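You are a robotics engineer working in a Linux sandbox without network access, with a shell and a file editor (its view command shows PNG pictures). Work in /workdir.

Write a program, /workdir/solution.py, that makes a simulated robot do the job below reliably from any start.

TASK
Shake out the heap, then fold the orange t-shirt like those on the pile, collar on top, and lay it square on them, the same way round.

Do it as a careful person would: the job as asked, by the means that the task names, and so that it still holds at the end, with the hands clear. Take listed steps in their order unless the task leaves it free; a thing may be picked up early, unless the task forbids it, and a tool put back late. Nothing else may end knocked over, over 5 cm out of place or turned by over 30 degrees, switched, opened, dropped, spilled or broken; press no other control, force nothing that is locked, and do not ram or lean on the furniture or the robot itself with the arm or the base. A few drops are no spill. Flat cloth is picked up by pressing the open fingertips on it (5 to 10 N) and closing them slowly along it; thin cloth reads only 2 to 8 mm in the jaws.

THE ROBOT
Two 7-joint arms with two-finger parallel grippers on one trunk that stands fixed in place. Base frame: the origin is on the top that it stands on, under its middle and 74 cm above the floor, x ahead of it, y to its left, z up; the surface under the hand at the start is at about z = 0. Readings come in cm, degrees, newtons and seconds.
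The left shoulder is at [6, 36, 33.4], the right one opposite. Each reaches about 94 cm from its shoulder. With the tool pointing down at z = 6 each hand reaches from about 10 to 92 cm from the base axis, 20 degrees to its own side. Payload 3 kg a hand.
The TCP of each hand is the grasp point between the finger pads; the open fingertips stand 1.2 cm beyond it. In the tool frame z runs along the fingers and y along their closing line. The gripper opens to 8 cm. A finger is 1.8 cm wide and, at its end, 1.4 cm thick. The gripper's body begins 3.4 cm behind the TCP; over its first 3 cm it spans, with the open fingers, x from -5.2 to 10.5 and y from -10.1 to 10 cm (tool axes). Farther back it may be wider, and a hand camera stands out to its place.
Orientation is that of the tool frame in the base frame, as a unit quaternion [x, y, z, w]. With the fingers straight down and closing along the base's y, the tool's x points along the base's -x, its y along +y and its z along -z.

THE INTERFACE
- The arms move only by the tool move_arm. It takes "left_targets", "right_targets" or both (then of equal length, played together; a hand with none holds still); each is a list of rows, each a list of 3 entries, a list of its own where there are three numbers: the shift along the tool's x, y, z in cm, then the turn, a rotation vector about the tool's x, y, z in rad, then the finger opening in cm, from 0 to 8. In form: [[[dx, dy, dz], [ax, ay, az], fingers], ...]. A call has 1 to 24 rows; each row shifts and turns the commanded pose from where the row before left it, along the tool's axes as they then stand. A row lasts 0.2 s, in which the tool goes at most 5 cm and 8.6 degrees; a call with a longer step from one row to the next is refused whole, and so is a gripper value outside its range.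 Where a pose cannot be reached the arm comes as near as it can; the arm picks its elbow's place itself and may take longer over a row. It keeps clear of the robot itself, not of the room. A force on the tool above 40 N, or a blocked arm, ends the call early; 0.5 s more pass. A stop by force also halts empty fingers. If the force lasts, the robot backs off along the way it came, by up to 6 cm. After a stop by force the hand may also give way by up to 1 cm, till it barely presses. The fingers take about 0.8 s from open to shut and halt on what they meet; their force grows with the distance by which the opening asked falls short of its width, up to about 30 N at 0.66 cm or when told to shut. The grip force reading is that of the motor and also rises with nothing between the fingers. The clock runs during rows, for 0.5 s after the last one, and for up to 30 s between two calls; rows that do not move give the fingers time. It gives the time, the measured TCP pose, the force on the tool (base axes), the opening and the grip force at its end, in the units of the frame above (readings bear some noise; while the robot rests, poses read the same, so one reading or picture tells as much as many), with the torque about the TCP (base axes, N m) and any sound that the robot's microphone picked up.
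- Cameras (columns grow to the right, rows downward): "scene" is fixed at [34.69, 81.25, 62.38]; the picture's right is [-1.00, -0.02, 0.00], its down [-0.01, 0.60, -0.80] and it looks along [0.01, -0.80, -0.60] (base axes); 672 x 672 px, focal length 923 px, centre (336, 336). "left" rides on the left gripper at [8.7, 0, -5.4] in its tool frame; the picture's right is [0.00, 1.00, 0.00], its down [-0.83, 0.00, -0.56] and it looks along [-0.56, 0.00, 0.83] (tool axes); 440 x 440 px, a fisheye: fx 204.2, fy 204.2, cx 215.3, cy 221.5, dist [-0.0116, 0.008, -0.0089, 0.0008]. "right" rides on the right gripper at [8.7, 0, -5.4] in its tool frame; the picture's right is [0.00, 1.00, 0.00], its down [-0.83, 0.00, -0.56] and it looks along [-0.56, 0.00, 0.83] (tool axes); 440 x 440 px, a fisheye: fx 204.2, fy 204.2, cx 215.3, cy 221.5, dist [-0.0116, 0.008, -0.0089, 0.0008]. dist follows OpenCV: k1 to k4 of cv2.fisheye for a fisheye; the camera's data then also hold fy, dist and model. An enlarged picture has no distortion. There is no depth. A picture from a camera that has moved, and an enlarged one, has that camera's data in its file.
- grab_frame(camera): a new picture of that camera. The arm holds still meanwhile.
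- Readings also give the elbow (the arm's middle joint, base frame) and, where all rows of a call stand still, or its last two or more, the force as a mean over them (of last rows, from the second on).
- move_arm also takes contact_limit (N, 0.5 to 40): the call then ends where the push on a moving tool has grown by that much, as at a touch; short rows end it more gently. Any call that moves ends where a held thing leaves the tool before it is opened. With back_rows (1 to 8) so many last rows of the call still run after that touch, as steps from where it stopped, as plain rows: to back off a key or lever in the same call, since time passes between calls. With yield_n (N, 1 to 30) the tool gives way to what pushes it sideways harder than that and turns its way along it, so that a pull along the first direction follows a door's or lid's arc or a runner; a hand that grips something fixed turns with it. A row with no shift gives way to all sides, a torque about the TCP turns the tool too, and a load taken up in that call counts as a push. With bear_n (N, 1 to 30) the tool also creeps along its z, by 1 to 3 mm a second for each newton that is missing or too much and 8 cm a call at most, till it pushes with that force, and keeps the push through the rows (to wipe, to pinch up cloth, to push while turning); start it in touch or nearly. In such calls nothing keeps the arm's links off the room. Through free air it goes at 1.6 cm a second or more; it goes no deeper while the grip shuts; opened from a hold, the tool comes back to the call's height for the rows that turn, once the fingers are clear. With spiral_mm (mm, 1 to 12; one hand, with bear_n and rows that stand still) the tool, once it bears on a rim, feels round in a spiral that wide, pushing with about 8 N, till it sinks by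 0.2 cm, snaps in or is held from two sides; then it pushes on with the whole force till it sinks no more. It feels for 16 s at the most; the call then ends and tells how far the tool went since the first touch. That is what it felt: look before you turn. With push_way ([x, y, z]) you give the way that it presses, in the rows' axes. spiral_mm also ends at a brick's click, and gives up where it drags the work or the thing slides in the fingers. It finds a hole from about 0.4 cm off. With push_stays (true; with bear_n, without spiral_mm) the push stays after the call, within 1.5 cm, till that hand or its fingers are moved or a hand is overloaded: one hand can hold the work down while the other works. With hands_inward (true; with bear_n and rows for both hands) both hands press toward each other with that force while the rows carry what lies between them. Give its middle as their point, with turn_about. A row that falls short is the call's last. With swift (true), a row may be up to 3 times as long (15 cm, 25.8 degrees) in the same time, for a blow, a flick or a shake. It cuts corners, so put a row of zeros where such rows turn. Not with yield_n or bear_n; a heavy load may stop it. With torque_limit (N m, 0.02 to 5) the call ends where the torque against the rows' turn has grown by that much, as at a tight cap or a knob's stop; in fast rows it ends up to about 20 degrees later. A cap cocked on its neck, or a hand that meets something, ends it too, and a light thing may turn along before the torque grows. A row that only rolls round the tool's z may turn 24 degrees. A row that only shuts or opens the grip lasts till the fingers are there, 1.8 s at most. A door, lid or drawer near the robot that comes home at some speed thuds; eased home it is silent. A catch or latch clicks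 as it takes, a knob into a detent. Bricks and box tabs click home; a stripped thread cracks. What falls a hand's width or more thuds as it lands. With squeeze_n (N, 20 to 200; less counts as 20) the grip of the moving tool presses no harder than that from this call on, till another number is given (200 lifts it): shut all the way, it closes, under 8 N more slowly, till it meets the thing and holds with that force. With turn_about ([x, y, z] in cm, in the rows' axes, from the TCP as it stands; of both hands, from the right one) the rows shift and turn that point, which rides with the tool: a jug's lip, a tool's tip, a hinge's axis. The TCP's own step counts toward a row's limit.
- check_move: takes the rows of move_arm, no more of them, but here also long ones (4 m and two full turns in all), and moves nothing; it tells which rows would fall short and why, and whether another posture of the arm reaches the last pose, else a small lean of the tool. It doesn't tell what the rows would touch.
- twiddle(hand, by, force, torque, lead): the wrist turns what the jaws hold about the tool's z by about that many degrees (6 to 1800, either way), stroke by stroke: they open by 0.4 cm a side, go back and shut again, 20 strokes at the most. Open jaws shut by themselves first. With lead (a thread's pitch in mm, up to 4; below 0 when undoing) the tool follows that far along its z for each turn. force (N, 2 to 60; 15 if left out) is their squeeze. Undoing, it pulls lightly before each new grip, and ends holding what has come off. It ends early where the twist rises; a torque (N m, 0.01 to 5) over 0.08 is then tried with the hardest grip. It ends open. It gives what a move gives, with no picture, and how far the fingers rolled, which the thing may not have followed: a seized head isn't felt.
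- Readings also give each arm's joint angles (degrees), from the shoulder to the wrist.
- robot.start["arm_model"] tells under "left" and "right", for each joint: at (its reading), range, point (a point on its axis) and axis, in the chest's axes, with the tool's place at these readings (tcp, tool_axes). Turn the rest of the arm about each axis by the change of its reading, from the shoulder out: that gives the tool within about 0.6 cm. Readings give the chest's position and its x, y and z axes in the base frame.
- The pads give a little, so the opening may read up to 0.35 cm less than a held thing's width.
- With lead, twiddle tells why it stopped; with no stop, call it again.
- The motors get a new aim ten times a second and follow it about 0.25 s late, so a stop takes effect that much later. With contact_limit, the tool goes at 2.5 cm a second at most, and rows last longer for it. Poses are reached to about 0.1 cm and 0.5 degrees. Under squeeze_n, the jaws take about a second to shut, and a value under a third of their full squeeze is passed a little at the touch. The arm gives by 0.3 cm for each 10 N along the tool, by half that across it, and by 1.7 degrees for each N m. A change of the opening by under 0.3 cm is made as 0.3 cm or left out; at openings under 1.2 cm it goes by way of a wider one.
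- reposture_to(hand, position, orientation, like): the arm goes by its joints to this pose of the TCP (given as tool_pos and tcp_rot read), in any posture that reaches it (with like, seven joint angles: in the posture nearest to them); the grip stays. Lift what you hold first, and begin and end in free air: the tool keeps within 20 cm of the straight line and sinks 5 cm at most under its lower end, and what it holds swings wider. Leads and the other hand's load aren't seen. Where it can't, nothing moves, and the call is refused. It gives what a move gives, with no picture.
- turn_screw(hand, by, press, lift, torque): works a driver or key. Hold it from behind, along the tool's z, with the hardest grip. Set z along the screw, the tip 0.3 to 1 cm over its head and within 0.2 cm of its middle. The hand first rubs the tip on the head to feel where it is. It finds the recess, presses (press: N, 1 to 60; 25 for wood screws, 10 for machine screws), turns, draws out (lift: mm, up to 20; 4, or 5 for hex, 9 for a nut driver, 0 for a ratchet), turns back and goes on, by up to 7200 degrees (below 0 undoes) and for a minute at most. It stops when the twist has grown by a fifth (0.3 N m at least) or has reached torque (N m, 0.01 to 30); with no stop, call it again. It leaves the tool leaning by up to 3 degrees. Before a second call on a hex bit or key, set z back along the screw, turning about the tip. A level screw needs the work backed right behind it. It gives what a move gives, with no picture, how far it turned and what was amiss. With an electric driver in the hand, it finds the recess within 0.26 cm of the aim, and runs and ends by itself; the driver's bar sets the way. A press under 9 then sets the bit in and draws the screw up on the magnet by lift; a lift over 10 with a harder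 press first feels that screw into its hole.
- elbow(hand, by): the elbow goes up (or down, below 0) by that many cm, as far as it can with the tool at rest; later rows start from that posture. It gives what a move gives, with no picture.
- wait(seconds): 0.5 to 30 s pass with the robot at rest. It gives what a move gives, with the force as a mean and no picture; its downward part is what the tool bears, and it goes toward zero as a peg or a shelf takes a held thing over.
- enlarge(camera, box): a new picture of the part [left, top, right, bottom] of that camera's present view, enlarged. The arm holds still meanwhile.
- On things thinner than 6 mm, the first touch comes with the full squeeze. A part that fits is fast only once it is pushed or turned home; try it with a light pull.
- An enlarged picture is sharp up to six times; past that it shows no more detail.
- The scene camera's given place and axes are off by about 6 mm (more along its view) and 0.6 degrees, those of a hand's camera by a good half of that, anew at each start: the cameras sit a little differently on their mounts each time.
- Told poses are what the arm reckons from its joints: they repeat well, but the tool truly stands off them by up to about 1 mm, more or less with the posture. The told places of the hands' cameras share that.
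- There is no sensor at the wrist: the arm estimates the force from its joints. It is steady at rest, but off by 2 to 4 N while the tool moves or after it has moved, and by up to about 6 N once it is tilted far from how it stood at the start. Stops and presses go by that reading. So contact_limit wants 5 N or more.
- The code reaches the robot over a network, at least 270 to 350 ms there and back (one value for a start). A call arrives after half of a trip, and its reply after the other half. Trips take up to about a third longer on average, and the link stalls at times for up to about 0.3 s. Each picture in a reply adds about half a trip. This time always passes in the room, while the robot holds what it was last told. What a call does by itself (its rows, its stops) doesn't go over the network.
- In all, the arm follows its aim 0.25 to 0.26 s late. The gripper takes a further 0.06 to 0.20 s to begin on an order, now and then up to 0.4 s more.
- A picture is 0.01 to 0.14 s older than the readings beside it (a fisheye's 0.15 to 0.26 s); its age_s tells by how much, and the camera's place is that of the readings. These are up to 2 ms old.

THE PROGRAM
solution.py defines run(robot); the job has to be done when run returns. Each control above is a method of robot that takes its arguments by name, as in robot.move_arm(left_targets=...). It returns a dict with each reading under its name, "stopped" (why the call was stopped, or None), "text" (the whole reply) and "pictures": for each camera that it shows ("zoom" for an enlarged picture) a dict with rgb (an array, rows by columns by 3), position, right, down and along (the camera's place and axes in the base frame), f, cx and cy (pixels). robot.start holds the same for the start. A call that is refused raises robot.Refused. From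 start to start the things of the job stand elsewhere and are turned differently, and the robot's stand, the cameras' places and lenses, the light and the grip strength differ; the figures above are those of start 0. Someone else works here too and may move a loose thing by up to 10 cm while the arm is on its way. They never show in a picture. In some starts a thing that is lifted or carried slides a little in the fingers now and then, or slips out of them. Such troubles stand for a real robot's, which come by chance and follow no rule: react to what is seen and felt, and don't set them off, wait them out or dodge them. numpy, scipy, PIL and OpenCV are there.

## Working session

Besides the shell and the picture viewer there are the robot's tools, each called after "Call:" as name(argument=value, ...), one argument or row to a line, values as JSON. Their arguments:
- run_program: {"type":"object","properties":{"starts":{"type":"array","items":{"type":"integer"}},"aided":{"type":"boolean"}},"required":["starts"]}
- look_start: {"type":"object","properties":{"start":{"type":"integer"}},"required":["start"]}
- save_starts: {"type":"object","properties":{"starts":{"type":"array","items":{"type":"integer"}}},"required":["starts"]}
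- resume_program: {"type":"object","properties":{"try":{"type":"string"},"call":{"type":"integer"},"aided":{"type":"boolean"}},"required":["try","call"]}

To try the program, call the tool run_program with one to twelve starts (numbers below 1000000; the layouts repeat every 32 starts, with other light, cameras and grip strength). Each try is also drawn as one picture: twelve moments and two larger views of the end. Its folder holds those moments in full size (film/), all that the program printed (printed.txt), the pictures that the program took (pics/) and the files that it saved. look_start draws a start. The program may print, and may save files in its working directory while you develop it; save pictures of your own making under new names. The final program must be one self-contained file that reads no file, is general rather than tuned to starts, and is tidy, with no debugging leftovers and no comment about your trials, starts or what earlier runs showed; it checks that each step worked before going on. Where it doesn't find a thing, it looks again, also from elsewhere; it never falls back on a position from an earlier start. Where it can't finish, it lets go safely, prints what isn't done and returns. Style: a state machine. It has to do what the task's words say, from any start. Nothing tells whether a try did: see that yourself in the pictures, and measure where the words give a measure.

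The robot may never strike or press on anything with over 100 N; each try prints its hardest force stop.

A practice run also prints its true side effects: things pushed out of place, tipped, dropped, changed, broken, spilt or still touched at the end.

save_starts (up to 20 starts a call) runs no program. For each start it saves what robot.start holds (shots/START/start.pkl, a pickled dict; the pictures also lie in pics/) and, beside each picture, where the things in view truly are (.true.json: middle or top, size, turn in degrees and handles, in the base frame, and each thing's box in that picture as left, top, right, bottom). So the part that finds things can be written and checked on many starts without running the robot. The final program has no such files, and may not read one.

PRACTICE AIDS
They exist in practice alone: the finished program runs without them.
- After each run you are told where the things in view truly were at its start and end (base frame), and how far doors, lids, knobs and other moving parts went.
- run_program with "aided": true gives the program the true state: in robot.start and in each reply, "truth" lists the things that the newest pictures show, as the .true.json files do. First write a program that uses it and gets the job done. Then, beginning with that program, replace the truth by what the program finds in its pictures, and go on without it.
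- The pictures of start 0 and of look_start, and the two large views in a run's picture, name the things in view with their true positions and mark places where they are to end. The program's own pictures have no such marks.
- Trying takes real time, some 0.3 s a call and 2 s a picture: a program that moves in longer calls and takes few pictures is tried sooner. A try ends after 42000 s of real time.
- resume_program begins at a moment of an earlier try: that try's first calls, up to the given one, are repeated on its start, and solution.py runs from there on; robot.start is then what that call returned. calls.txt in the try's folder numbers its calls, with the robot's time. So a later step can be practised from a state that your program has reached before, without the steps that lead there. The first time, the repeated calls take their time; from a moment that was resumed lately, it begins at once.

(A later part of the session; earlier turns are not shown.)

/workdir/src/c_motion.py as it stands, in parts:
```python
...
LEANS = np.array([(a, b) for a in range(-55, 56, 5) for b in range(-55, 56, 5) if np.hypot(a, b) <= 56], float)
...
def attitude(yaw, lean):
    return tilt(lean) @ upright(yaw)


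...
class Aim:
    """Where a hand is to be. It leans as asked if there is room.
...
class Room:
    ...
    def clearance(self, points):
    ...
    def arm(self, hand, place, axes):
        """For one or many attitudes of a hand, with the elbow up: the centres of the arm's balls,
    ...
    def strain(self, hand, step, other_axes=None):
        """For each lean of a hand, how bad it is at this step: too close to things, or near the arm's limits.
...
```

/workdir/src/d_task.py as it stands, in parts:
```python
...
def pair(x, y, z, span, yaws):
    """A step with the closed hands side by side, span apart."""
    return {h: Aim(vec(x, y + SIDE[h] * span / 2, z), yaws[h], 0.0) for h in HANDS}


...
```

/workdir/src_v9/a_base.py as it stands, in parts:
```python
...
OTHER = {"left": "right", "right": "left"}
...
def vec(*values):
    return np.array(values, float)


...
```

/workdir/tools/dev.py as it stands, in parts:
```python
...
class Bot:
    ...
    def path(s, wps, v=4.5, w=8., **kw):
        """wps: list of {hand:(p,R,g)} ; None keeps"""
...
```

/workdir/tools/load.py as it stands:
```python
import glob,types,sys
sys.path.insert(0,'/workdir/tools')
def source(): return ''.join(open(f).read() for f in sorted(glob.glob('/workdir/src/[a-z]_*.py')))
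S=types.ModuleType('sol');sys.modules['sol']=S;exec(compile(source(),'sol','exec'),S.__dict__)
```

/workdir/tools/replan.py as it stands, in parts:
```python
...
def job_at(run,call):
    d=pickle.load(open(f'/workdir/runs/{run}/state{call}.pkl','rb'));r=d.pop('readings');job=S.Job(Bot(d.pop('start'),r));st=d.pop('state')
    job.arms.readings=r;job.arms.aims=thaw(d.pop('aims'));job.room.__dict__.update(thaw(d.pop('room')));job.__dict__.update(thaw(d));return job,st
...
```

View /workdir/viz/a.png

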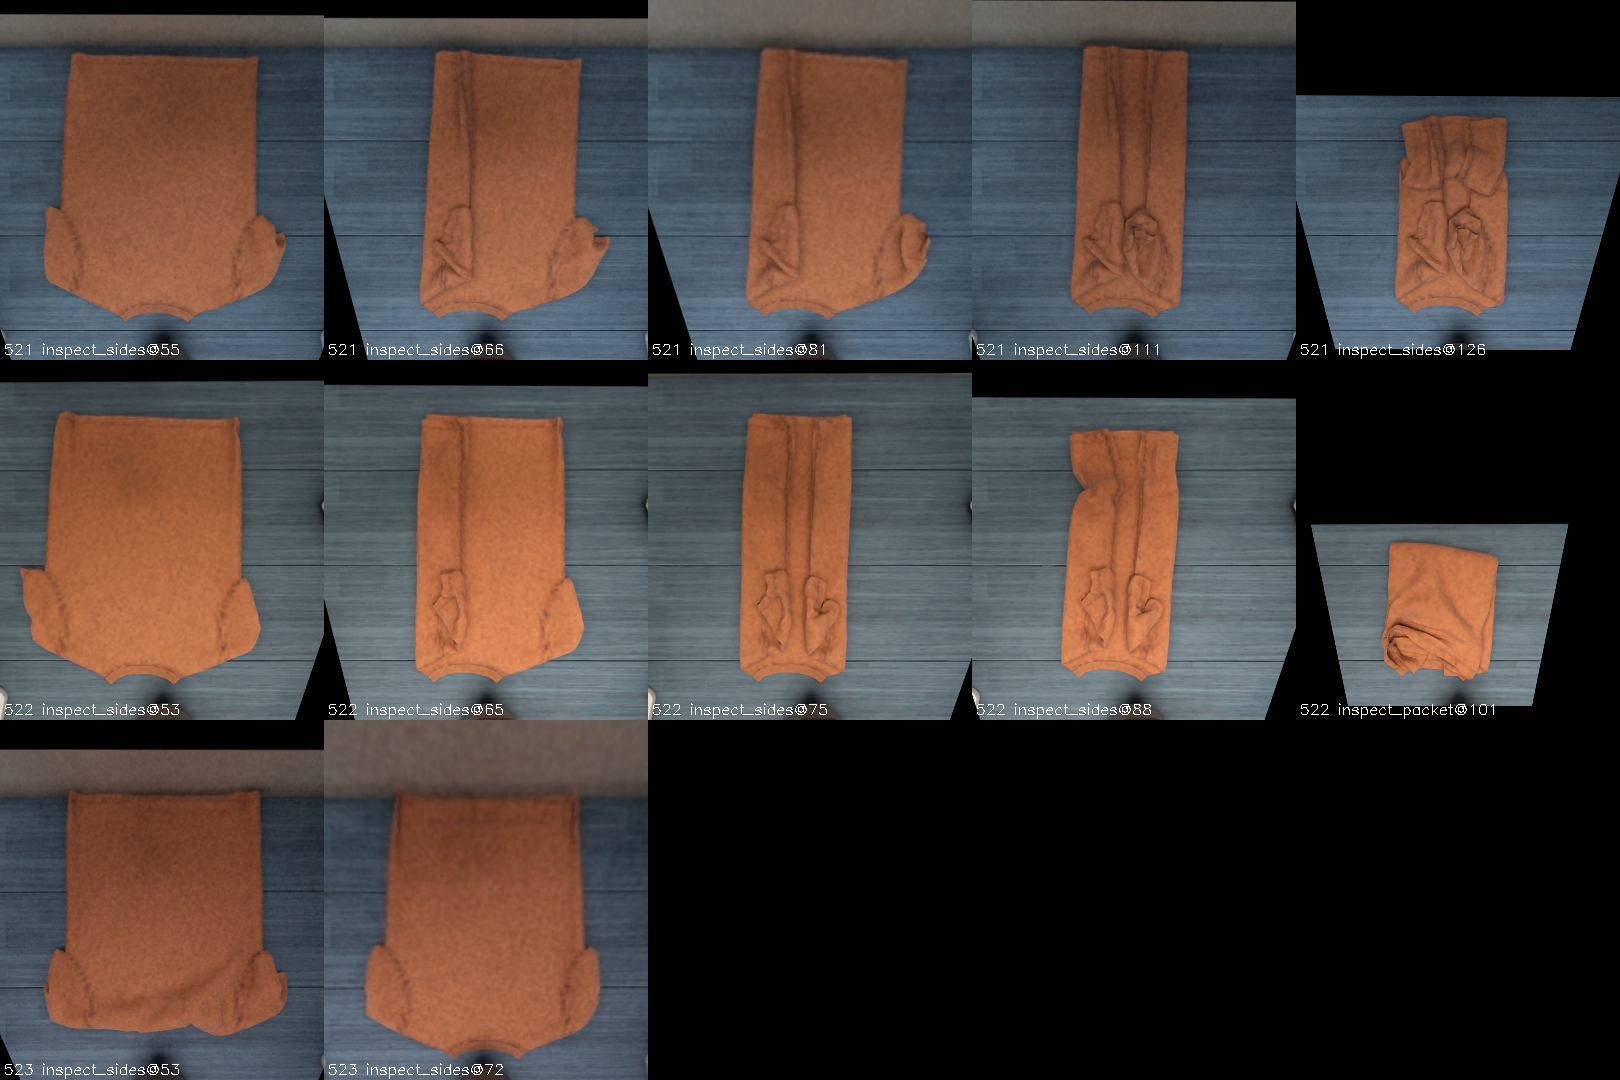

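```bash
cd /workdir && cat > /tmp/opt.py <<'E'
import sys,numpy as np
sys.path.insert(0,'/workdir/tools')
from replan import job_at,S
np.set_printoptions(precision=1,suppress=True,linewidth=200)
def show(room,step,tag):
    axes,costs,leans={}, {},{}
    for hand in ("left","right","left"):
        c=room.strain(hand,step,axes.get(S.OTHER[hand])); costs[hand]=c.min(); leans[hand]=S.LEANS[c.argmin()]; axes[hand]=S.attitude(step[hand].yaw,leans[hand])
    B={h:room.arm(h,step[h].place,axes[h]) for h in S.HANDS}
    ap=(S.cdist(B['left'][0],B['right'][0])-S.BALLS_APART).min()
    print(tag,' '.join('%s c%.0f lean%s bend%.0f room%.1f'%(h[0],costs[h],leans[h],B[h][2],(room.clearance(B[h][0])-S.BALL_RADII).min()) for h in S.HANDS),'apart %.1f'%ap)
for run,c,top in (('030_start523',72,7),('030_start521',55,10)):
    job,_=job_at(run,c); room=job.room; print(run,room.wall)
    for m in (4.3,5.5,6.5,7.5): show(room,S.pair(room.wall-m,0,2.6,27,dict(left=0,right=0)),'lay %.1f'%m)
    for side in (1,-1):
      for near in ('right','left'):
        for m in (5,6,7,8):
          for cd in (13.5,10):
            st={near:S.Aim(S.vec(top+cd,side*18.5,2.3),0,3.5,exact=True),S.OTHER[near]:S.Aim(S.vec(room.wall-m,side*14.5,2.3),0,3.5,exact=True)}
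            if (side==1)==(near=='right') or m==7: show(room,st,'side %d near %s m %d cuff %.0f'%(side,near,m,cd))
E
python3 /tmp/opt.py
```

```text
030_start523 50.66666666666685
lay 4.3 l c8 lean[-20. -20.] bend21 room0.7 r c8 lean[-20.  15.] bend16 room0.7 apart 0.9
lay 5.5 l c2 lean[-15. -20.] bend23 room1.4 r c3 lean[-15.  10.] bend12 room1.5 apart 1.8
lay 6.5 l c1 lean[ -5. -15.] bend22 room1.7 r c2 lean[-5. 10.] bend16 room1.7 apart 2.0
lay 7.5 l c1 lean[  0. -15.] bend26 room2.0 r c1 lean[ 0. 10.] bend20 room2.0 apart 2.0
side 1 near right m 5 cuff 14 l c14 lean[-15.  -5.] bend4 room1.0 r c3 lean[-5.  0.] bend22 room0.9 apart 1.3
side 1 near right m 5 cuff 10 l c15 lean[-10.   0.] bend1 room0.5 r c7 lean[5. 5.] bend32 room0.8 apart 0.8
side 1 near right m 6 cuff 14 l c7 lean[-5. -5.] bend10 room1.2 r c6 lean[-5.  0.] bend22 room0.9 apart 1.4
side 1 near right m 6 cuff 10 l c7 lean[-5. -5.] bend10 room1.2 r c11 lean[5. 5.] bend32 room0.8 apart 1.2
side 1 near right m 7 cuff 14 l c3 lean[0. 0.] bend10 room1.5 r c10 lean[-10.   0.] bend22 room0.5 apart 2.1
side 1 near right m 7 cuff 10 l c5 lean[ 0. -5.] bend15 room1.5 r c19 lean[ 5. 10.] bend39 room1.6 apart 1.7
side 1 near right m 8 cuff 14 l c5 lean[0. 0.] bend9 room2.5 r c10 lean[-10.   0.] bend22 room0.5 apart 1.2
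side 1 near right m 8 cuff 10 l c4 lean[0. 0.] bend9 room2.5 r c20 lean[ 0. 10.] bend38 room0.5 apart 1.3
side 1 near left m 7 cuff 14 l c22 lean[25.  0.] bend22 room0.5 r c84 lean[-20. -20.] bend-11 room3.4 apart 1.2
side 1 near left m 7 cuff 10 l c28 lean[25.  0.] bend20 room0.4 r c15 lean[-15.  -5.] bend14 room3.0 apart 0.5
side -1 near right m 7 cuff 14 l c0 lean[0. 0.] bend31 room1.5 r c92 lean[-5. 25.] bend23 room0.6 apart 1.9
side -1 near right m 7 cuff 10 l c0 lean[0. 0.] bend31 room1.5 r c97 lean[ 5. 25.] bend25 room0.4 apart 1.9
side -1 near left m 5 cuff 14 l c0 lean[0. 0.] bend24 room1.6 r c25 lean[-20.   5.] bend-1 room1.4 apart 2.3
side -1 near left m 5 cuff 10 l c1 lean[10.  0.] bend28 room1.4 r c25 lean[-20.   5.] bend-1 room1.4 apart 2.2
side -1 near left m 6 cuff 14 l c3 lean[-5.  0.] bend22 room0.9 r c12 lean[0. 5.] bend15 room0.5 apart 2.3
side -1 near left m 6 cuff 10 l c7 lean[ 5. -5.] bend32 room0.8 r c13 lean[0. 5.] bend15 room0.5 apart 2.3
side -1 near left m 7 cuff 14 l c3 lean[-5.  0.] bend22 room0.9 r c20 lean[ 0. 10.] bend20 room1.5 apart 2.0
side -1 near left m 7 cuff 10 l c7 lean[ 5. -5.] bend32 room0.8 r c22 lean[ 0. 10.] bend20 room1.5 apart 2.3
side -1 near left m 8 cuff 14 l c3 lean[-5.  0.] bend22 room0.9 r c18 lean[ 5. 10.] bend24 room0.7 apart 2.5
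side -1 near left m 8 cuff 10 l c7 lean[ 5. -5.] bend32 room0.8 r c19 lean[ 5. 10.] bend24 room0.7 apart 2.6
030_start521 54.50000000000021
lay 4.3 l c6 lean[-25. -15.] bend16 room1.2 r c6 lean[-25.  15.] bend16 room1.2 apart 1.4
lay 5.5 l c2 lean[-15. -20.] bend24 room1.4 r c3 lean[-15.  10.] bend13 room1.5 apart 1.8
lay 6.5 l c1 lean[ -5. -15.] bend24 room1.7 r c1 lean[-5. 10.] bend19 room1.7 apart 2.0
lay 7.5 l c1 lean[  0. -10.] bend23 room2.0 r c1 lean[ 0. 10.] bend23 room2.0 apart 2.5
side 1 near right m 5 cuff 14 l c12 lean[-15.  -5.] bend8 room1.0 r c3 lean[-10.   0.] bend22 room2.6 apart 1.2
side 1 near right m 5 cuff 10 l c12 lean[-15.  -5.] bend8 room1.0 r c6 lean[-5.  5.] bend30 room0.9 apart 2.1
side 1 near right m 6 cuff 14 l c5 lean[-5.  0.] bend8 room1.2 r c2 lean[-10.   0.] bend22 room2.6 apart 2.6
side 1 near right m 6 cuff 10 l c5 lean[-5.  0.] bend8 room1.2 r c1 lean[0. 0.] bend24 room1.3 apart 2.6
side 1 near right m 7 cuff 14 l c2 lean[0. 0.] bend13 room1.5 r c2 lean[-10.   0.] bend22 room2.6 apart 2.8
side 1 near right m 7 cuff 10 l c2 lean[0. 0.] bend13 room1.5 r c1 lean[0. 0.] bend24 room1.3 apart 2.7
side 1 near right m 8 cuff 14 l c2 lean[0. 0.] bend13 room2.5 r c2 lean[-10.   0.] bend22 room2.6 apart 1.8
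side 1 near right m 8 cuff 10 l c2 lean[0. 0.] bend13 room2.5 r c1 lean[0. 0.] bend24 room1.3 apart 1.7
side 1 near left m 7 cuff 14 l c13 lean[20.  0.] bend19 room0.9 r c23 lean[-15. -10.] bend9 room3.0 apart 0.9
side 1 near left m 7 cuff 10 l c23 lean[30.  0.] bend28 room1.3 r c23 lean[-15. -10.] bend9 room3.0 apart 0.9
side -1 near right m 7 cuff 14 l c2 lean[0. 0.] bend34 room1.5 r c27 lean[ 10. -10.] bend3 room1.5 apart 1.0
side -1 near right m 7 cuff 10 l c0 lean[0. 0.] bend34 room1.5 r c68 lean[ 5. 20.] bend20 room0.4 apart 2.4
side -1 near left m 5 cuff 14 l c0 lean[0. 0.] bend25 room3.8 r c20 lean[-20.   5.] bend1 room1.4 apart 1.8
side -1 near left m 5 cuff 10 l c1 lean[0. 0.] bend24 room1.3 r c16 lean[-15.   0.] bend-2 room1.0 apart 2.6
side -1 near left m 6 cuff 14 l c0 lean[-5.  0.] bend23 room3.1 r c11 lean[0. 5.] bend18 room0.5 apart 2.8
side -1 near left m 6 cuff 10 l c1 lean[0. 0.] bend24 room1.3 r c8 lean[-5.  0.] bend8 room1.2 apart 2.6
side -1 near left m 7 cuff 14 l c0 lean[-5.  0.] bend23 room3.1 r c20 lean[ 0. 10.] bend22 room1.5 apart 2.3
side -1 near left m 7 cuff 10 l c0 lean[5. 0.] bend26 room2.3 r c4 lean[0. 5.] bend18 room1.5 apart 1.6
side -1 near left m 8 cuff 14 l c0 lean[-5.  0.] bend23 room3.1 r c6 lean[5. 0.] bend20 room0.7 apart 1.5
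side -1 near left m 8 cuff 10 l c0 lean[5. 0.] bend26 room2.3 r c6 lean[5. 0.] bend20 room0.7 apart 1.4
```

```bash
cd /workdir; cat src/a_base.py; cat src/c_motion.py
```

```text
"""Shake out the orange t-shirt, fold it, and lay it on the pile of folded shirts.

Lengths are in cm, angles in degrees, places in the robot's base frame.
"""
from contextlib import suppress
from dataclasses import dataclass, field, replace
from functools import reduce
from itertools import permutations, product, takewhile

import cv2
import numpy as np
from scipy import ndimage
from scipy.spatial.distance import cdist
from scipy.spatial.transform import Rotation

HANDS = ("left", "right")
SIDE = {"left": 1, "right": -1}
OTHER = {"left": "right", "right": "left"}

# The shirt lying flat: distances from its middle line, and down from the collar's points.
SHIRT_LENGTH = 43.0
SHIRT_HALF_WIDTH = 15.6
SHIRT_AREA = 1400.0
SLEEVE_SPAN = 48.0
CUFF_DOWN, CUFF_ASIDE = 13.5, 22.2
ARMPIT_DOWN = 21.0
SUN_DOWN = 13.3         # the yellow sun of the print on its front

PILE_HEIGHT = 4.2
POT_HEIGHT = 10.0
RAILING_HEIGHT = 33.0


class Trouble(Exception):
    """A step did not work out; the shirt has to be looked at again."""


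class FellShort(Trouble):
    """An arm could not reach a pose on its way; nothing was touched."""


def vec(*values):
    return np.array(values, float)


def unit(v):
    return np.asarray(v, float) / (np.linalg.norm(v, axis=-1, keepdims=True) + 1e-9)


def square_to(way, v):
    """The part of v that is at right angles to this unit vector."""
    return v - way * np.sum(v * way, -1, keepdims=True)


def heading(angle):
    return vec(np.cos(np.radians(angle)), np.sin(np.radians(angle)))


def bearing(v):
    return np.degrees(np.arctan2(v[1], v[0]))


def left_of(v):
    return vec(-v[1], v[0])


def leftward(v):
    """This direction or its opposite, whichever points to the robot's left."""
    return v if v[1] >= 0 else -v


def wrapped(angle, period=360.0):
    return (angle + period / 2) % period - period / 2


def at(xy, z):
    return vec(xy[0], xy[1], z)


# ---------------------------------------------------------------- moving

UPPER_ARM, FOREARM = 32.7, 39.3
FOREARM_KINK = 12.0     # between the forearm's own axis and the line from elbow to wrist
WRIST_BEHIND_TCP = 20.7
WRIST_OFFSET = 8.8
# The gripper, its camera and the wrist as balls in the tool frame: x, y, z, radius. The first four lie on its axis.
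HAND_BALLS = np.array(
    [(0, 0, 0, -2), (0, 0, -6.9, 3.3), (0, 0, -14, 5.2), (0, 0, -WRIST_BEHIND_TCP, 5.5), (0, 0, -25, 5)]
    + [(0, y, -6.9, 3.3) for y in (-7, -3.5, 3.5, 7)]
    + [(0, y, z, 1.2) for y in (-9.1, 9.1) for z in (-4.7, -9.2)]
    + [(8.5, 0, -5.6, 2.2), (9.7, 0, -4.8, 1.3), (5, 0, -8, 1.8), (5, 0, -13.5, 4.4)]
    + [(-3.1, 0, -5.6, 2.2), (-4.7, 0, -3.9, 0.5)], float)
# The forearm as balls: share of the way from its end to the elbow, offset toward the other arm, radius.
FOREARM_BALLS = np.array([(1, 0, 7), (0.65, 0, 6), (0.33, 5, 5), (0, 8, 5.2), (0, 0, 6)])
BALL_RADII = np.r_[HAND_BALLS[:, 3], FOREARM_BALLS[:, 2]]
# How far apart the balls of the two arms have to stay. The robot itself keeps each forearm's end off the other hand.
BALLS_APART = BALL_RADII[:, None] + BALL_RADII + 1.0
BALLS_APART[-1, :4] = BALLS_APART[:4, -1] = 17.0
# The ways the wrist may lean away from upright, in degrees toward x and toward y.
LEANS = np.array([(a, b) for a in range(-55, 56, 5) for b in range(-55, 56, 5) if np.hypot(a, b) <= 56], float)
LEAN_CHANGE_COSTS = (cdist(LEANS, LEANS) / 9) ** 2
IMPOSSIBLE = 1000.0


def tilt(lean):
    return Rotation.from_rotvec(np.asarray(lean) @ [[0, 1, 0], [-1, 0, 0]], degrees=True).as_matrix()


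def upright(yaw):
    """Tool axes for fingers pointing down; at yaw 0 they close along y, the camera toward the robot."""
    c, s = heading(yaw)
    return np.array([[-c, -s, 0], [-s, c, 0], [0, 0, -1]])


def attitude(yaw, lean):
    return tilt(lean) @ upright(yaw)


TILTS = tilt(LEANS)


def lean_allowance(axes, gap):
    """The shift that lets leaning jaws start as high as upright ones, and press their way down to the same place."""
    drop = float(np.abs(axes[2]) @ [0.9, gap / 2 + 1.4, 1.2]) - 1.2
    up = -axes[:, 2]
    return at(up[:2] * (1.2 + (0.55 + drop) / up[2]), drop)


def arm_balls(hand, place, axes, offset, to_elbow):
    """The centres of an arm's balls. offset points from the wrist to the forearm's end, to_elbow on from there."""
    fingers = axes[..., 2]
    end = place - WRIST_BEHIND_TCP * fingers + WRIST_OFFSET * offset
    ways = np.stack([FOREARM * to_elbow, SIDE[hand] * np.cross(offset, fingers)], -2)
    return np.concatenate([place + HAND_BALLS[:, :3] @ np.swapaxes(axes, -1, -2),
                           end[..., None, :] + FOREARM_BALLS[:, :2] @ ways], -2)


class Linkage:
    """An arm's seven joints, after the robot's own model of it."""
    WEIGHTS = 0.005 * vec(1, 1, 3, 1, 1, 1, 1)

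    def __init__(self, start, hand):
        model, chest_axes = start["arm_model"][hand], np.array(start["chest axes"])
        self.hand = hand
        self.start_joints, self.limits = np.array(model["at"]), np.array(model["range"]).T
        self.points = start["chest position"] + np.array([*model["point"], model["tcp"]]) @ chest_axes
        self.spindles = np.array(model["axis"]) @ chest_axes
        self.tool = (np.array(model["tool_axes"]) @ chest_axes).T

    def pose(self, joints):
        """A point on each joint's axis followed by the TCP, the ways of those axes, and the tool's axes."""
        points, spindles, tool = self.points.copy(), self.spindles.copy(), self.tool
        for k, angle in enumerate(joints - self.start_joints):
            turn = Rotation.from_rotvec(angle * spindles[k], degrees=True).as_matrix()
            points[k:] = points[k] + (points[k:] - points[k]) @ turn.T
            spindles[k:], tool = spindles[k:] @ turn.T, turn @ tool
        return points, spindles, tool

    def balls(self, joints):
        (*_, elbow, end, _, wrist, place), _, tool = self.pose(joints)
        return arm_balls(self.hand, place, tool, unit(square_to(tool[:, 2], end - wrist)), unit(elbow - end))

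    def nearest(self, wish, now):
        """The joint angles nearest to wish that leave the tool where it is now; now itself if none are found."""
        (*_, place), _, tool = self.pose(now)
        joints = wish
        for _ in range(20):
            points, spindles, axes = self.pose(joints)
            errors = np.r_[place - points[-1], 20 * Rotation.from_matrix(tool @ axes.T).as_rotvec()]
            slopes = np.radians(np.c_[np.cross(spindles, points[-1] - points[:-1]), 20 * spindles]).T
            step = np.linalg.lstsq(np.r_[slopes, np.diag(self.WEIGHTS)], np.r_[errors, self.WEIGHTS * (wish - joints)],
                                   rcond=None)[0]
            joints = np.clip(joints + step / max(1, np.abs(step).max() / 15), *self.limits)
        return joints if np.linalg.norm(errors) < 0.3 else now

    def untwisted(self, now):
        """The posture for the same tool pose with the rolls of upper arm and forearm taken out: the elbow is up."""
        joints = now
        for _ in range(2):
            swing, lift, upper_roll, elbow, fore_roll, bend, tool_roll = joints
            joints = self.nearest(vec(wrapped(swing + upper_roll), lift * heading(upper_roll)[0], 0, elbow, 0,
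                                      max(bend * heading(fore_roll)[0], 25), tool_roll + fore_roll), now)
        return joints


@dataclass
class Aim:
    """Where a hand is to be. It leans as asked if there is room.

    With exact, it is about to pinch: its fingertips are to meet the cloth where those of upright jaws would.
    drift then shifts it while it closes, so that one finger moves less than the other.
    """
    place: np.ndarray
    yaw: float
    gap: float
    lean: tuple = (0.0, 0.0)
    exact: bool = False
    drift: np.ndarray = None

    def to(self, place, **changes):
        return replace(self, place=np.asarray(place, float), **{"exact": False, **changes})

    def part_way(self, goal, share):
        return replace(goal, place=self.place + share * (goal.place - self.place),
                       yaw=self.yaw + share * (goal.yaw - self.yaw),
                       gap=self.gap + share * (goal.gap - self.gap),
                       exact=goal.exact and (self.exact or share == 1))


@dataclass
class Room:
    """What the hands have to keep clear of. Until they are seen, the bounds lie close."""
    shoulders: dict
    wall: float = 48.0
    left: float = 52.0
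    right: float = -58.0
    pile: Box = None
    pots: list = field(default_factory=list)

    def clearance(self, points):
        x, y, z = np.moveaxis(points, -1, 0)
        gaps = [self.wall - x, y - self.right, np.maximum(self.left - y, z - RAILING_HEIGHT),
                np.hypot(x, y) - 5.5]
        gaps += [np.maximum(np.hypot(x - s[0], y - s[1]), z - s[2]) - 10.0 for s in self.shoulders.values()]
        gaps += [np.maximum(np.hypot(x - p[0], y - p[1]) - 6.5, z - POT_HEIGHT) for p in self.pots]
        if self.pile:
            beyond = np.abs(self.pile.local(points)) - vec(self.pile.length, self.pile.width) / 2
            gaps.append(np.maximum(np.maximum(beyond[..., 0], beyond[..., 1]) - 1.0, z - PILE_HEIGHT))
        return reduce(np.minimum, gaps)

    def arm(self, hand, place, axes):
        """For one or many attitudes of a hand, with the elbow up: the centres of the arm's balls,
        how far the arm is stretched, and how far the wrist is bent down."""
        shoulder, fingers = self.shoulders[hand], axes[..., 2]
        wrist = place - WRIST_BEHIND_TCP * fingers
        offset = homeward = unit(square_to(fingers, shoulder - wrist))
        for _ in range(2):
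            end = wrist + WRIST_OFFSET * offset
            stretch = np.linalg.norm(end - shoulder, axis=-1, keepdims=True)
            out = (end - shoulder) / stretch
            up = unit(square_to(out, vec(0, 0, 1)))
            dip = np.arccos(np.clip((FOREARM ** 2 + stretch ** 2 - UPPER_ARM ** 2) / (2 * FOREARM * stretch), -1, 1))
            to_elbow, along = (np.sin(a) * up - np.cos(a) * out for a in (dip, dip + np.radians(FOREARM_KINK)))
            slant = square_to(fingers, along)
            bend = np.sum(slant * homeward, -1, keepdims=True)
            offset = unit(slant + (np.abs(bend) - bend + 0.1) * homeward)
        return (arm_balls(hand, place, axes, offset, to_elbow), stretch[..., 0],
                np.degrees(np.arctan2(bend[..., 0], -np.sum(along * fingers, -1))))

    def strain(self, hand, step, other_axes=None):
        """For each lean of a hand, how bad it is at this step: too close to things, or near the arm's limits.

        While the other hand's axes are not settled, this one only goes half the way to make room for it.
        """
        aim, other, settled = step[hand], step[OTHER[hand]], other_axes is not None
        axes = TILTS @ upright(aim.yaw)
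        balls, stretch, bend = self.arm(hand, aim.place, axes)
        other_balls = self.arm(OTHER[hand], other.place, other_axes if settled else attitude(other.yaw, other.lean))[0]
        apart = cdist(balls.reshape(-1, 3), other_balls).reshape(len(LEANS), *BALLS_APART.shape)
        apart = (apart - BALLS_APART).min((1, 2))
        # A pinching hand sinks a little more, but the table's height is known well.
        height = (balls[..., 2] - BALL_RADII).min(1)
        room = np.minimum((self.clearance(balls) - BALL_RADII).min(1), 4 * (height - 1.2) if aim.exact else height - 0.4)
        room = np.minimum(room, apart) if settled else room
        wrist = aim.place - WRIST_BEHIND_TCP * axes[..., 2]
        out = (wrist - self.shoulders[hand])[:, :2]
        # The last joint's angle is read off the forearm's end as the tool sees it; the yaw tells the whole turns.
        rough = aim.yaw - bearing(out.T)
        twist = SIDE[hand] * (rough + wrapped(bearing(np.einsum("nij,ni->jn", axes, balls[:, -1] - wrist)) - rough))
        slope = np.degrees(np.abs(np.arcsin(axes[:, 2, 1]) - np.arcsin(attitude(aim.yaw, aim.lean)[2, 1])))

        def over(value, limit, scale):
            return (np.maximum(value - limit, 0) / scale) ** 2

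        astray = np.linalg.norm(LEANS - aim.lean, axis=1)
        cost = ((astray / 20) ** 2 + aim.exact * (over(slope, 0, 3.0) + over(astray, 6, 6.0)) + over(-room, -1.6, 0.4)
                + over(-stretch, -28, 2.0) + over(stretch, 66.5, 0.8)
                + over(-np.linalg.norm(out, axis=1), -24, 2.5) + over(-bend, -28, 10.0)
                + over(np.abs(twist + 45), 130, 8.0) + over(-apart, -1.6, 6.0))
        return cost + IMPOSSIBLE * ((room < 0.3) | (stretch < 22.5) | (stretch > 70.3) | (np.abs(twist + 45) > 158))

    def effort(self, steps):
        """How hard these steps would be, the hands leaning as suits them best."""
        totals = []
        for step in steps:
            axes, costs = {}, {}
            for hand in ("left", "right", "left"):
                cost = self.strain(hand, step, axes.get(OTHER[hand]))
                costs[hand], axes[hand] = cost.min(), attitude(step[hand].yaw, LEANS[cost.argmin()])
            totals.append(sum(costs.values()))
            if totals[-1] >= IMPOSSIBLE:
                break
        return max(totals) + 0.3 * np.mean(totals)


def smoothest_leans(costs, first_lean):
    """The run of leans with the least cost and change, and the worst cost on the way."""
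    total = costs[0] + (np.linalg.norm(LEANS - first_lean, axis=1) / 9) ** 2
    came_from = []
    for cost in costs[1:]:
        options = LEAN_CHANGE_COSTS + total
        came_from.append(options.argmin(1))
        total = options[np.arange(len(LEANS)), came_from[-1]] + cost
    chosen = [total.argmin()]
    for back in reversed(came_from):
        chosen.insert(0, back[chosen[0]])
    return LEANS[chosen], max(cost[k] for cost, k in zip(costs, chosen))


class Arms:
    """Moves both hands along steps given in the base frame, and takes their pictures."""

    def __init__(self, robot):
        self.robot = robot
        self.readings = start = robot.start
        self.linkages = {h: Linkage(start, h) for h in HANDS}
        self.room = Room({h: self.linkages[h].points[1] for h in HANDS})
        self.aims = {h: Aim(self.place(h), 0.0, 8.0) for h in HANDS}
        self.adopt_readings()
        self.mounts = {h: self.in_tool_frame(h, start["pictures"][h]) for h in HANDS}

    def place(self, hand):
        return np.array(self.readings[f"{hand}_tool_pos"])

    def axes(self, hand):
        return Rotation.from_quat(self.readings[f"{hand}_tcp_rot"]).as_matrix()

    def gap(self, hand):
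        return self.readings[f"{hand}_finger_gap"]

    def joints(self, hand):
        return np.array(self.readings[f"{hand}_joint angles"])

    def lean(self, hand):
        up = -self.axes(hand)[:, 2]
        return unit(up[:2]) * np.degrees(np.arccos(np.clip(up[2], -1, 1)))

    def adopt_readings(self):
        """Takes the measured poses as the present aims."""
        for hand, aim in self.aims.items():
            turn = attitude(aim.yaw, self.lean(hand)).T @ self.axes(hand)
            self.aims[hand] = aim.to(self.place(hand), yaw=aim.yaw - bearing(turn[:, 0]))

    def in_tool_frame(self, hand, picture):
        mount = {key: value for key, value in picture.items() if key != "rgb"}
        mount["position"] = self.axes(hand).T @ (picture["position"] - self.place(hand))
        mount.update({key: self.axes(hand).T @ picture[key] for key in ("right", "down", "along")})
        return mount

    def camera(self, hand):
        camera = dict(self.mounts[hand])
        camera.update({key: self.axes(hand) @ camera[key] for key in ("position", "right", "down", "along")})
        camera["position"] = camera["position"] + self.place(hand)
        return camera

    def picture(self, hand, places=None):
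        """The hand camera's whole picture, or an enlargement that holds these places."""
        if places is not None:
            u, v = project(self.camera(hand), places)
            half = max(np.ptp(u), np.ptp(v)) / 2 + 4
            column, row = (u.min() + u.max()) / 2, (v.min() + v.max()) / 2
            box = np.round([column - half, row - half, column + half, row + half]).astype(int)
            if box.min() >= 0 and box.max() <= 440 and half < 150:
                return self.robot.enlarge(camera=hand, box=box.tolist())["pictures"]["zoom"]
        return self.robot.grab_frame(camera=hand)["pictures"][hand]

    def track(self, steps, speed):
        """Cuts the steps into rows. A step may give a number of rows under "rows"."""
        last, rows = dict(self.aims), []
        for step in steps:
            goal = {hand: step.get(hand, last[hand]) for hand in HANDS}
            need = max(max(np.linalg.norm(goal[h].place - last[h].place) / speed,
                           abs(goal[h].yaw - last[h].yaw) / max(2 * speed, 12)) for h in HANDS)
            count = max(step.get("rows", 1), int(np.ceil(need - 1e-6)))
            rows += [{h: last[h].part_way(goal[h], (k + 1) / count) for h in HANDS} for k in range(count)]
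            last = goal
        return rows

    def leans_for(self, hand, rows, other_axes):
        """One hand's tool axes for each row, and the worst cost on the way."""
        costs = [self.room.strain(hand, row, other_axes and other_axes[k]) for k, row in enumerate(rows)]
        # A hand that starts in a tight spot must still be able to leave it.
        for row, cost in zip(rows, costs):
            if cost.min() < IMPOSSIBLE or np.linalg.norm(row[hand].place - self.place(hand)) > 6:
                break
            cost -= IMPOSSIBLE
        leans, worst = smoothest_leans(costs, self.lean(hand))
        return [attitude(row[hand].yaw, lean) for row, lean in zip(rows, leans)], worst

    def plan(self, rows, hands):
        """Tool axes for each row of the moving hands, so that they keep clear of the room and each other."""
        for order in permutations(hands):
            axes, worst = {h: [self.axes(h)] * len(rows) for h in HANDS if h not in hands}, {}
            for hand in order + order[:-1]:
                axes[hand], worst[hand] = self.leans_for(hand, rows, axes.get(OTHER[hand]))
            if max(worst.values()) < IMPOSSIBLE:
                return axes
        raise Trouble(f"the {max(worst, key=worst.get)} hand has no room for its next move")

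    def poses_for(self, rows, axes, longest_turn):
        """Each hand's present pose and those to come, as place, axes and aim. Rows that turn too far are split."""
        poses = {hand: [(self.place(hand), self.axes(hand), self.aims[hand])] for hand in axes}
        for k, row in enumerate(rows):
            turns = {h: Rotation.from_matrix(poses[h][-1][1].T @ axes[h][k]).as_rotvec() for h in axes}
            parts = max(1, int(np.ceil(np.degrees(max(map(np.linalg.norm, turns.values()))) / longest_turn)))
            for hand, run in poses.items():
                aim, (place, start_axes, _) = row[hand], run[-1]
                if aim.exact:
                    aim = aim.to(aim.place + lean_allowance(axes[hand][k], aim.gap))
                run += [(place + share * (aim.place - place),
                         start_axes @ Rotation.from_rotvec(share * turns[hand]).as_matrix(), aim)
                        for share in np.arange(1, parts + 1) / parts]
        return poses

    def move(self, steps, speed=4.6, keep_lean=False, mind_elbows=False, **options):
        """Goes through the steps, each a dict of hand to Aim; speed is in cm a row."""
        hands = [hand for hand in HANDS if any(hand in step for step in steps)]
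        rows = self.track(steps, speed)
        axes = {h: [self.axes(h)] * len(rows) for h in hands} if keep_lean else self.plan(rows, hands)
        poses = self.poses_for(rows, {h: axes[h] for h in hands}, 25.0 if "swift" in options else 8.4)
        while len(poses[hands[0]]) > 1:
            # A twisted arm may swing its elbow out wide, so it goes in short stages and is set right on the way.
            stage = 4 if mind_elbows and max(map(self.twist, hands)) > 25 else 24
            self.send({hand: run[:stage + 1] for hand, run in poses.items()}, options)
            poses = {hand: run[stage:] for hand, run in poses.items()}
            if mind_elbows:
                self.raise_elbows()

    def send(self, poses, options):
        """One call of the robot, which takes each hand from the first of its poses through the others."""
        targets = {f"{hand}_targets": [
            [(axes.T @ (next_place - place)).tolist(), Rotation.from_matrix(axes.T @ next_axes).as_rotvec().tolist(),
             float(aim.gap)] for (place, axes, _), (next_place, next_axes, aim) in zip(run, run[1:])]
            for hand, run in poses.items()}
        try:
            self.readings = self.robot.move_arm(**targets, **options)
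            reason = self.readings["stopped"]
        except self.robot.Refused as refusal:
            reason = str(refusal)
        self.aims.update({hand: run[-1][2] for hand, run in poses.items()})
        short = max(np.linalg.norm(self.place(hand) - run[-1][0]) for hand, run in poses.items())
        if reason or short > 1.5 or "bear_n" in options:
            self.adopt_readings()
        if reason:
            raise Trouble(reason)
        if short > 2.5 and "bear_n" not in options:
            raise FellShort("a hand did not get to its place")

    def twist(self, hand):
        """How far an arm's shoulder or forearm is turned from the posture with the elbow up."""
        now = self.joints(hand)
        return np.abs((self.linkages[hand].untwisted(now) - now) * [1, 0, 1, 0, 0.3, 0, 0]).max()

    def has_room_to_turn(self, hand, goal):
        """Whether the arm can go to these joint angles without its hand straying or anything coming close."""
        way = np.array([self.linkages[hand].balls(joints) for joints in np.linspace(self.joints(hand), goal, 9)])
        other = self.linkages[OTHER[hand]].balls(self.joints(OTHER[hand]))
        apart = (np.linalg.norm(way[:, :, None] - other, axis=-1) - BALLS_APART).min(-1)
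        room = np.minimum(np.minimum(self.room.clearance(way), way[..., 2]) - BALL_RADII, apart + 2)
        stray = np.linalg.norm(way[:, 0] - way[0, 0], axis=1).max()
        return (room > np.minimum(room[0] - 0.3, 2.0)).all() and stray < min(5.0, self.place(hand)[2] / 3)

    def raise_elbows(self):
        """Brings arms that have wandered into twisted postures back, in several turns where room is short."""
        for hand in HANDS * 3:
            if self.twist(hand) < 18:
                continue
            linkage, now = self.linkages[hand], self.joints(hand)
            best = linkage.untwisted(now)
            goals = [linkage.nearest(now + share * (best - now), now) for share in (1, 0.6, 0.3)]
            goals = [goal for goal in goals if np.abs(goal - now).max() > 8 and self.has_room_to_turn(hand, goal)]
            if goals:
                with suppress(self.robot.Refused):
                    self.readings = self.robot.reposture_to(hand=hand, position=self.place(hand).tolist(), like=goals[0].tolist(),
                                                            orientation=self.readings[f"{hand}_tcp_rot"])

    def pinch(self, grips, force=7.0):
        """Comes down open on the cloth, presses, and closes along it. Gives the thickness in each pair of jaws."""
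        self.move([{**{h: grip.to(grip.place + [0, 0, height], exact=height < 2) for h, grip in grips.items()},
                    "rows": rows} for height, rows in ((4.5, 1), (1.4, 1), (0, 2))])
        # What an arm reads while it still hovers counts toward the press without being one, and so does a lean.
        ups = {hand: -self.axes(hand)[:, 2] for hand in grips}
        force = max(float((force + np.clip(up @ self.readings[f"{hand}_contact_force"] - 1, 0, 2.5)) / up[2])
                    for hand, up in ups.items())
        self.move([{**{h: self.aims[h].to(self.place(h)) for h in grips}, "rows": 7}], keep_lean=True, bear_n=force)
        pressed = {h: self.aims[h] for h in grips}
        closing = [{h: replace(aim, gap=0.0) for h, aim in pressed.items()}]
        if all(grip.drift is not None for grip in grips.values()):
            closing = [{**{h: aim.to(aim.place + at(share * grips[h].drift, rise), gap=aim.gap * (1 - share))
                           for h, aim in pressed.items()}, "rows": rows}
                       for share, rise, rows in ((0.7, 0, 4), (1, 0.5, 2))]
        try:
            self.move([{**pressed, "rows": 2}, *closing], keep_lean=True, bear_n=force)
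        except Trouble:
            if max(self.gap(hand) for hand in grips) > 1.3:
                raise
        return {hand: self.gap(hand) for hand in grips}
```

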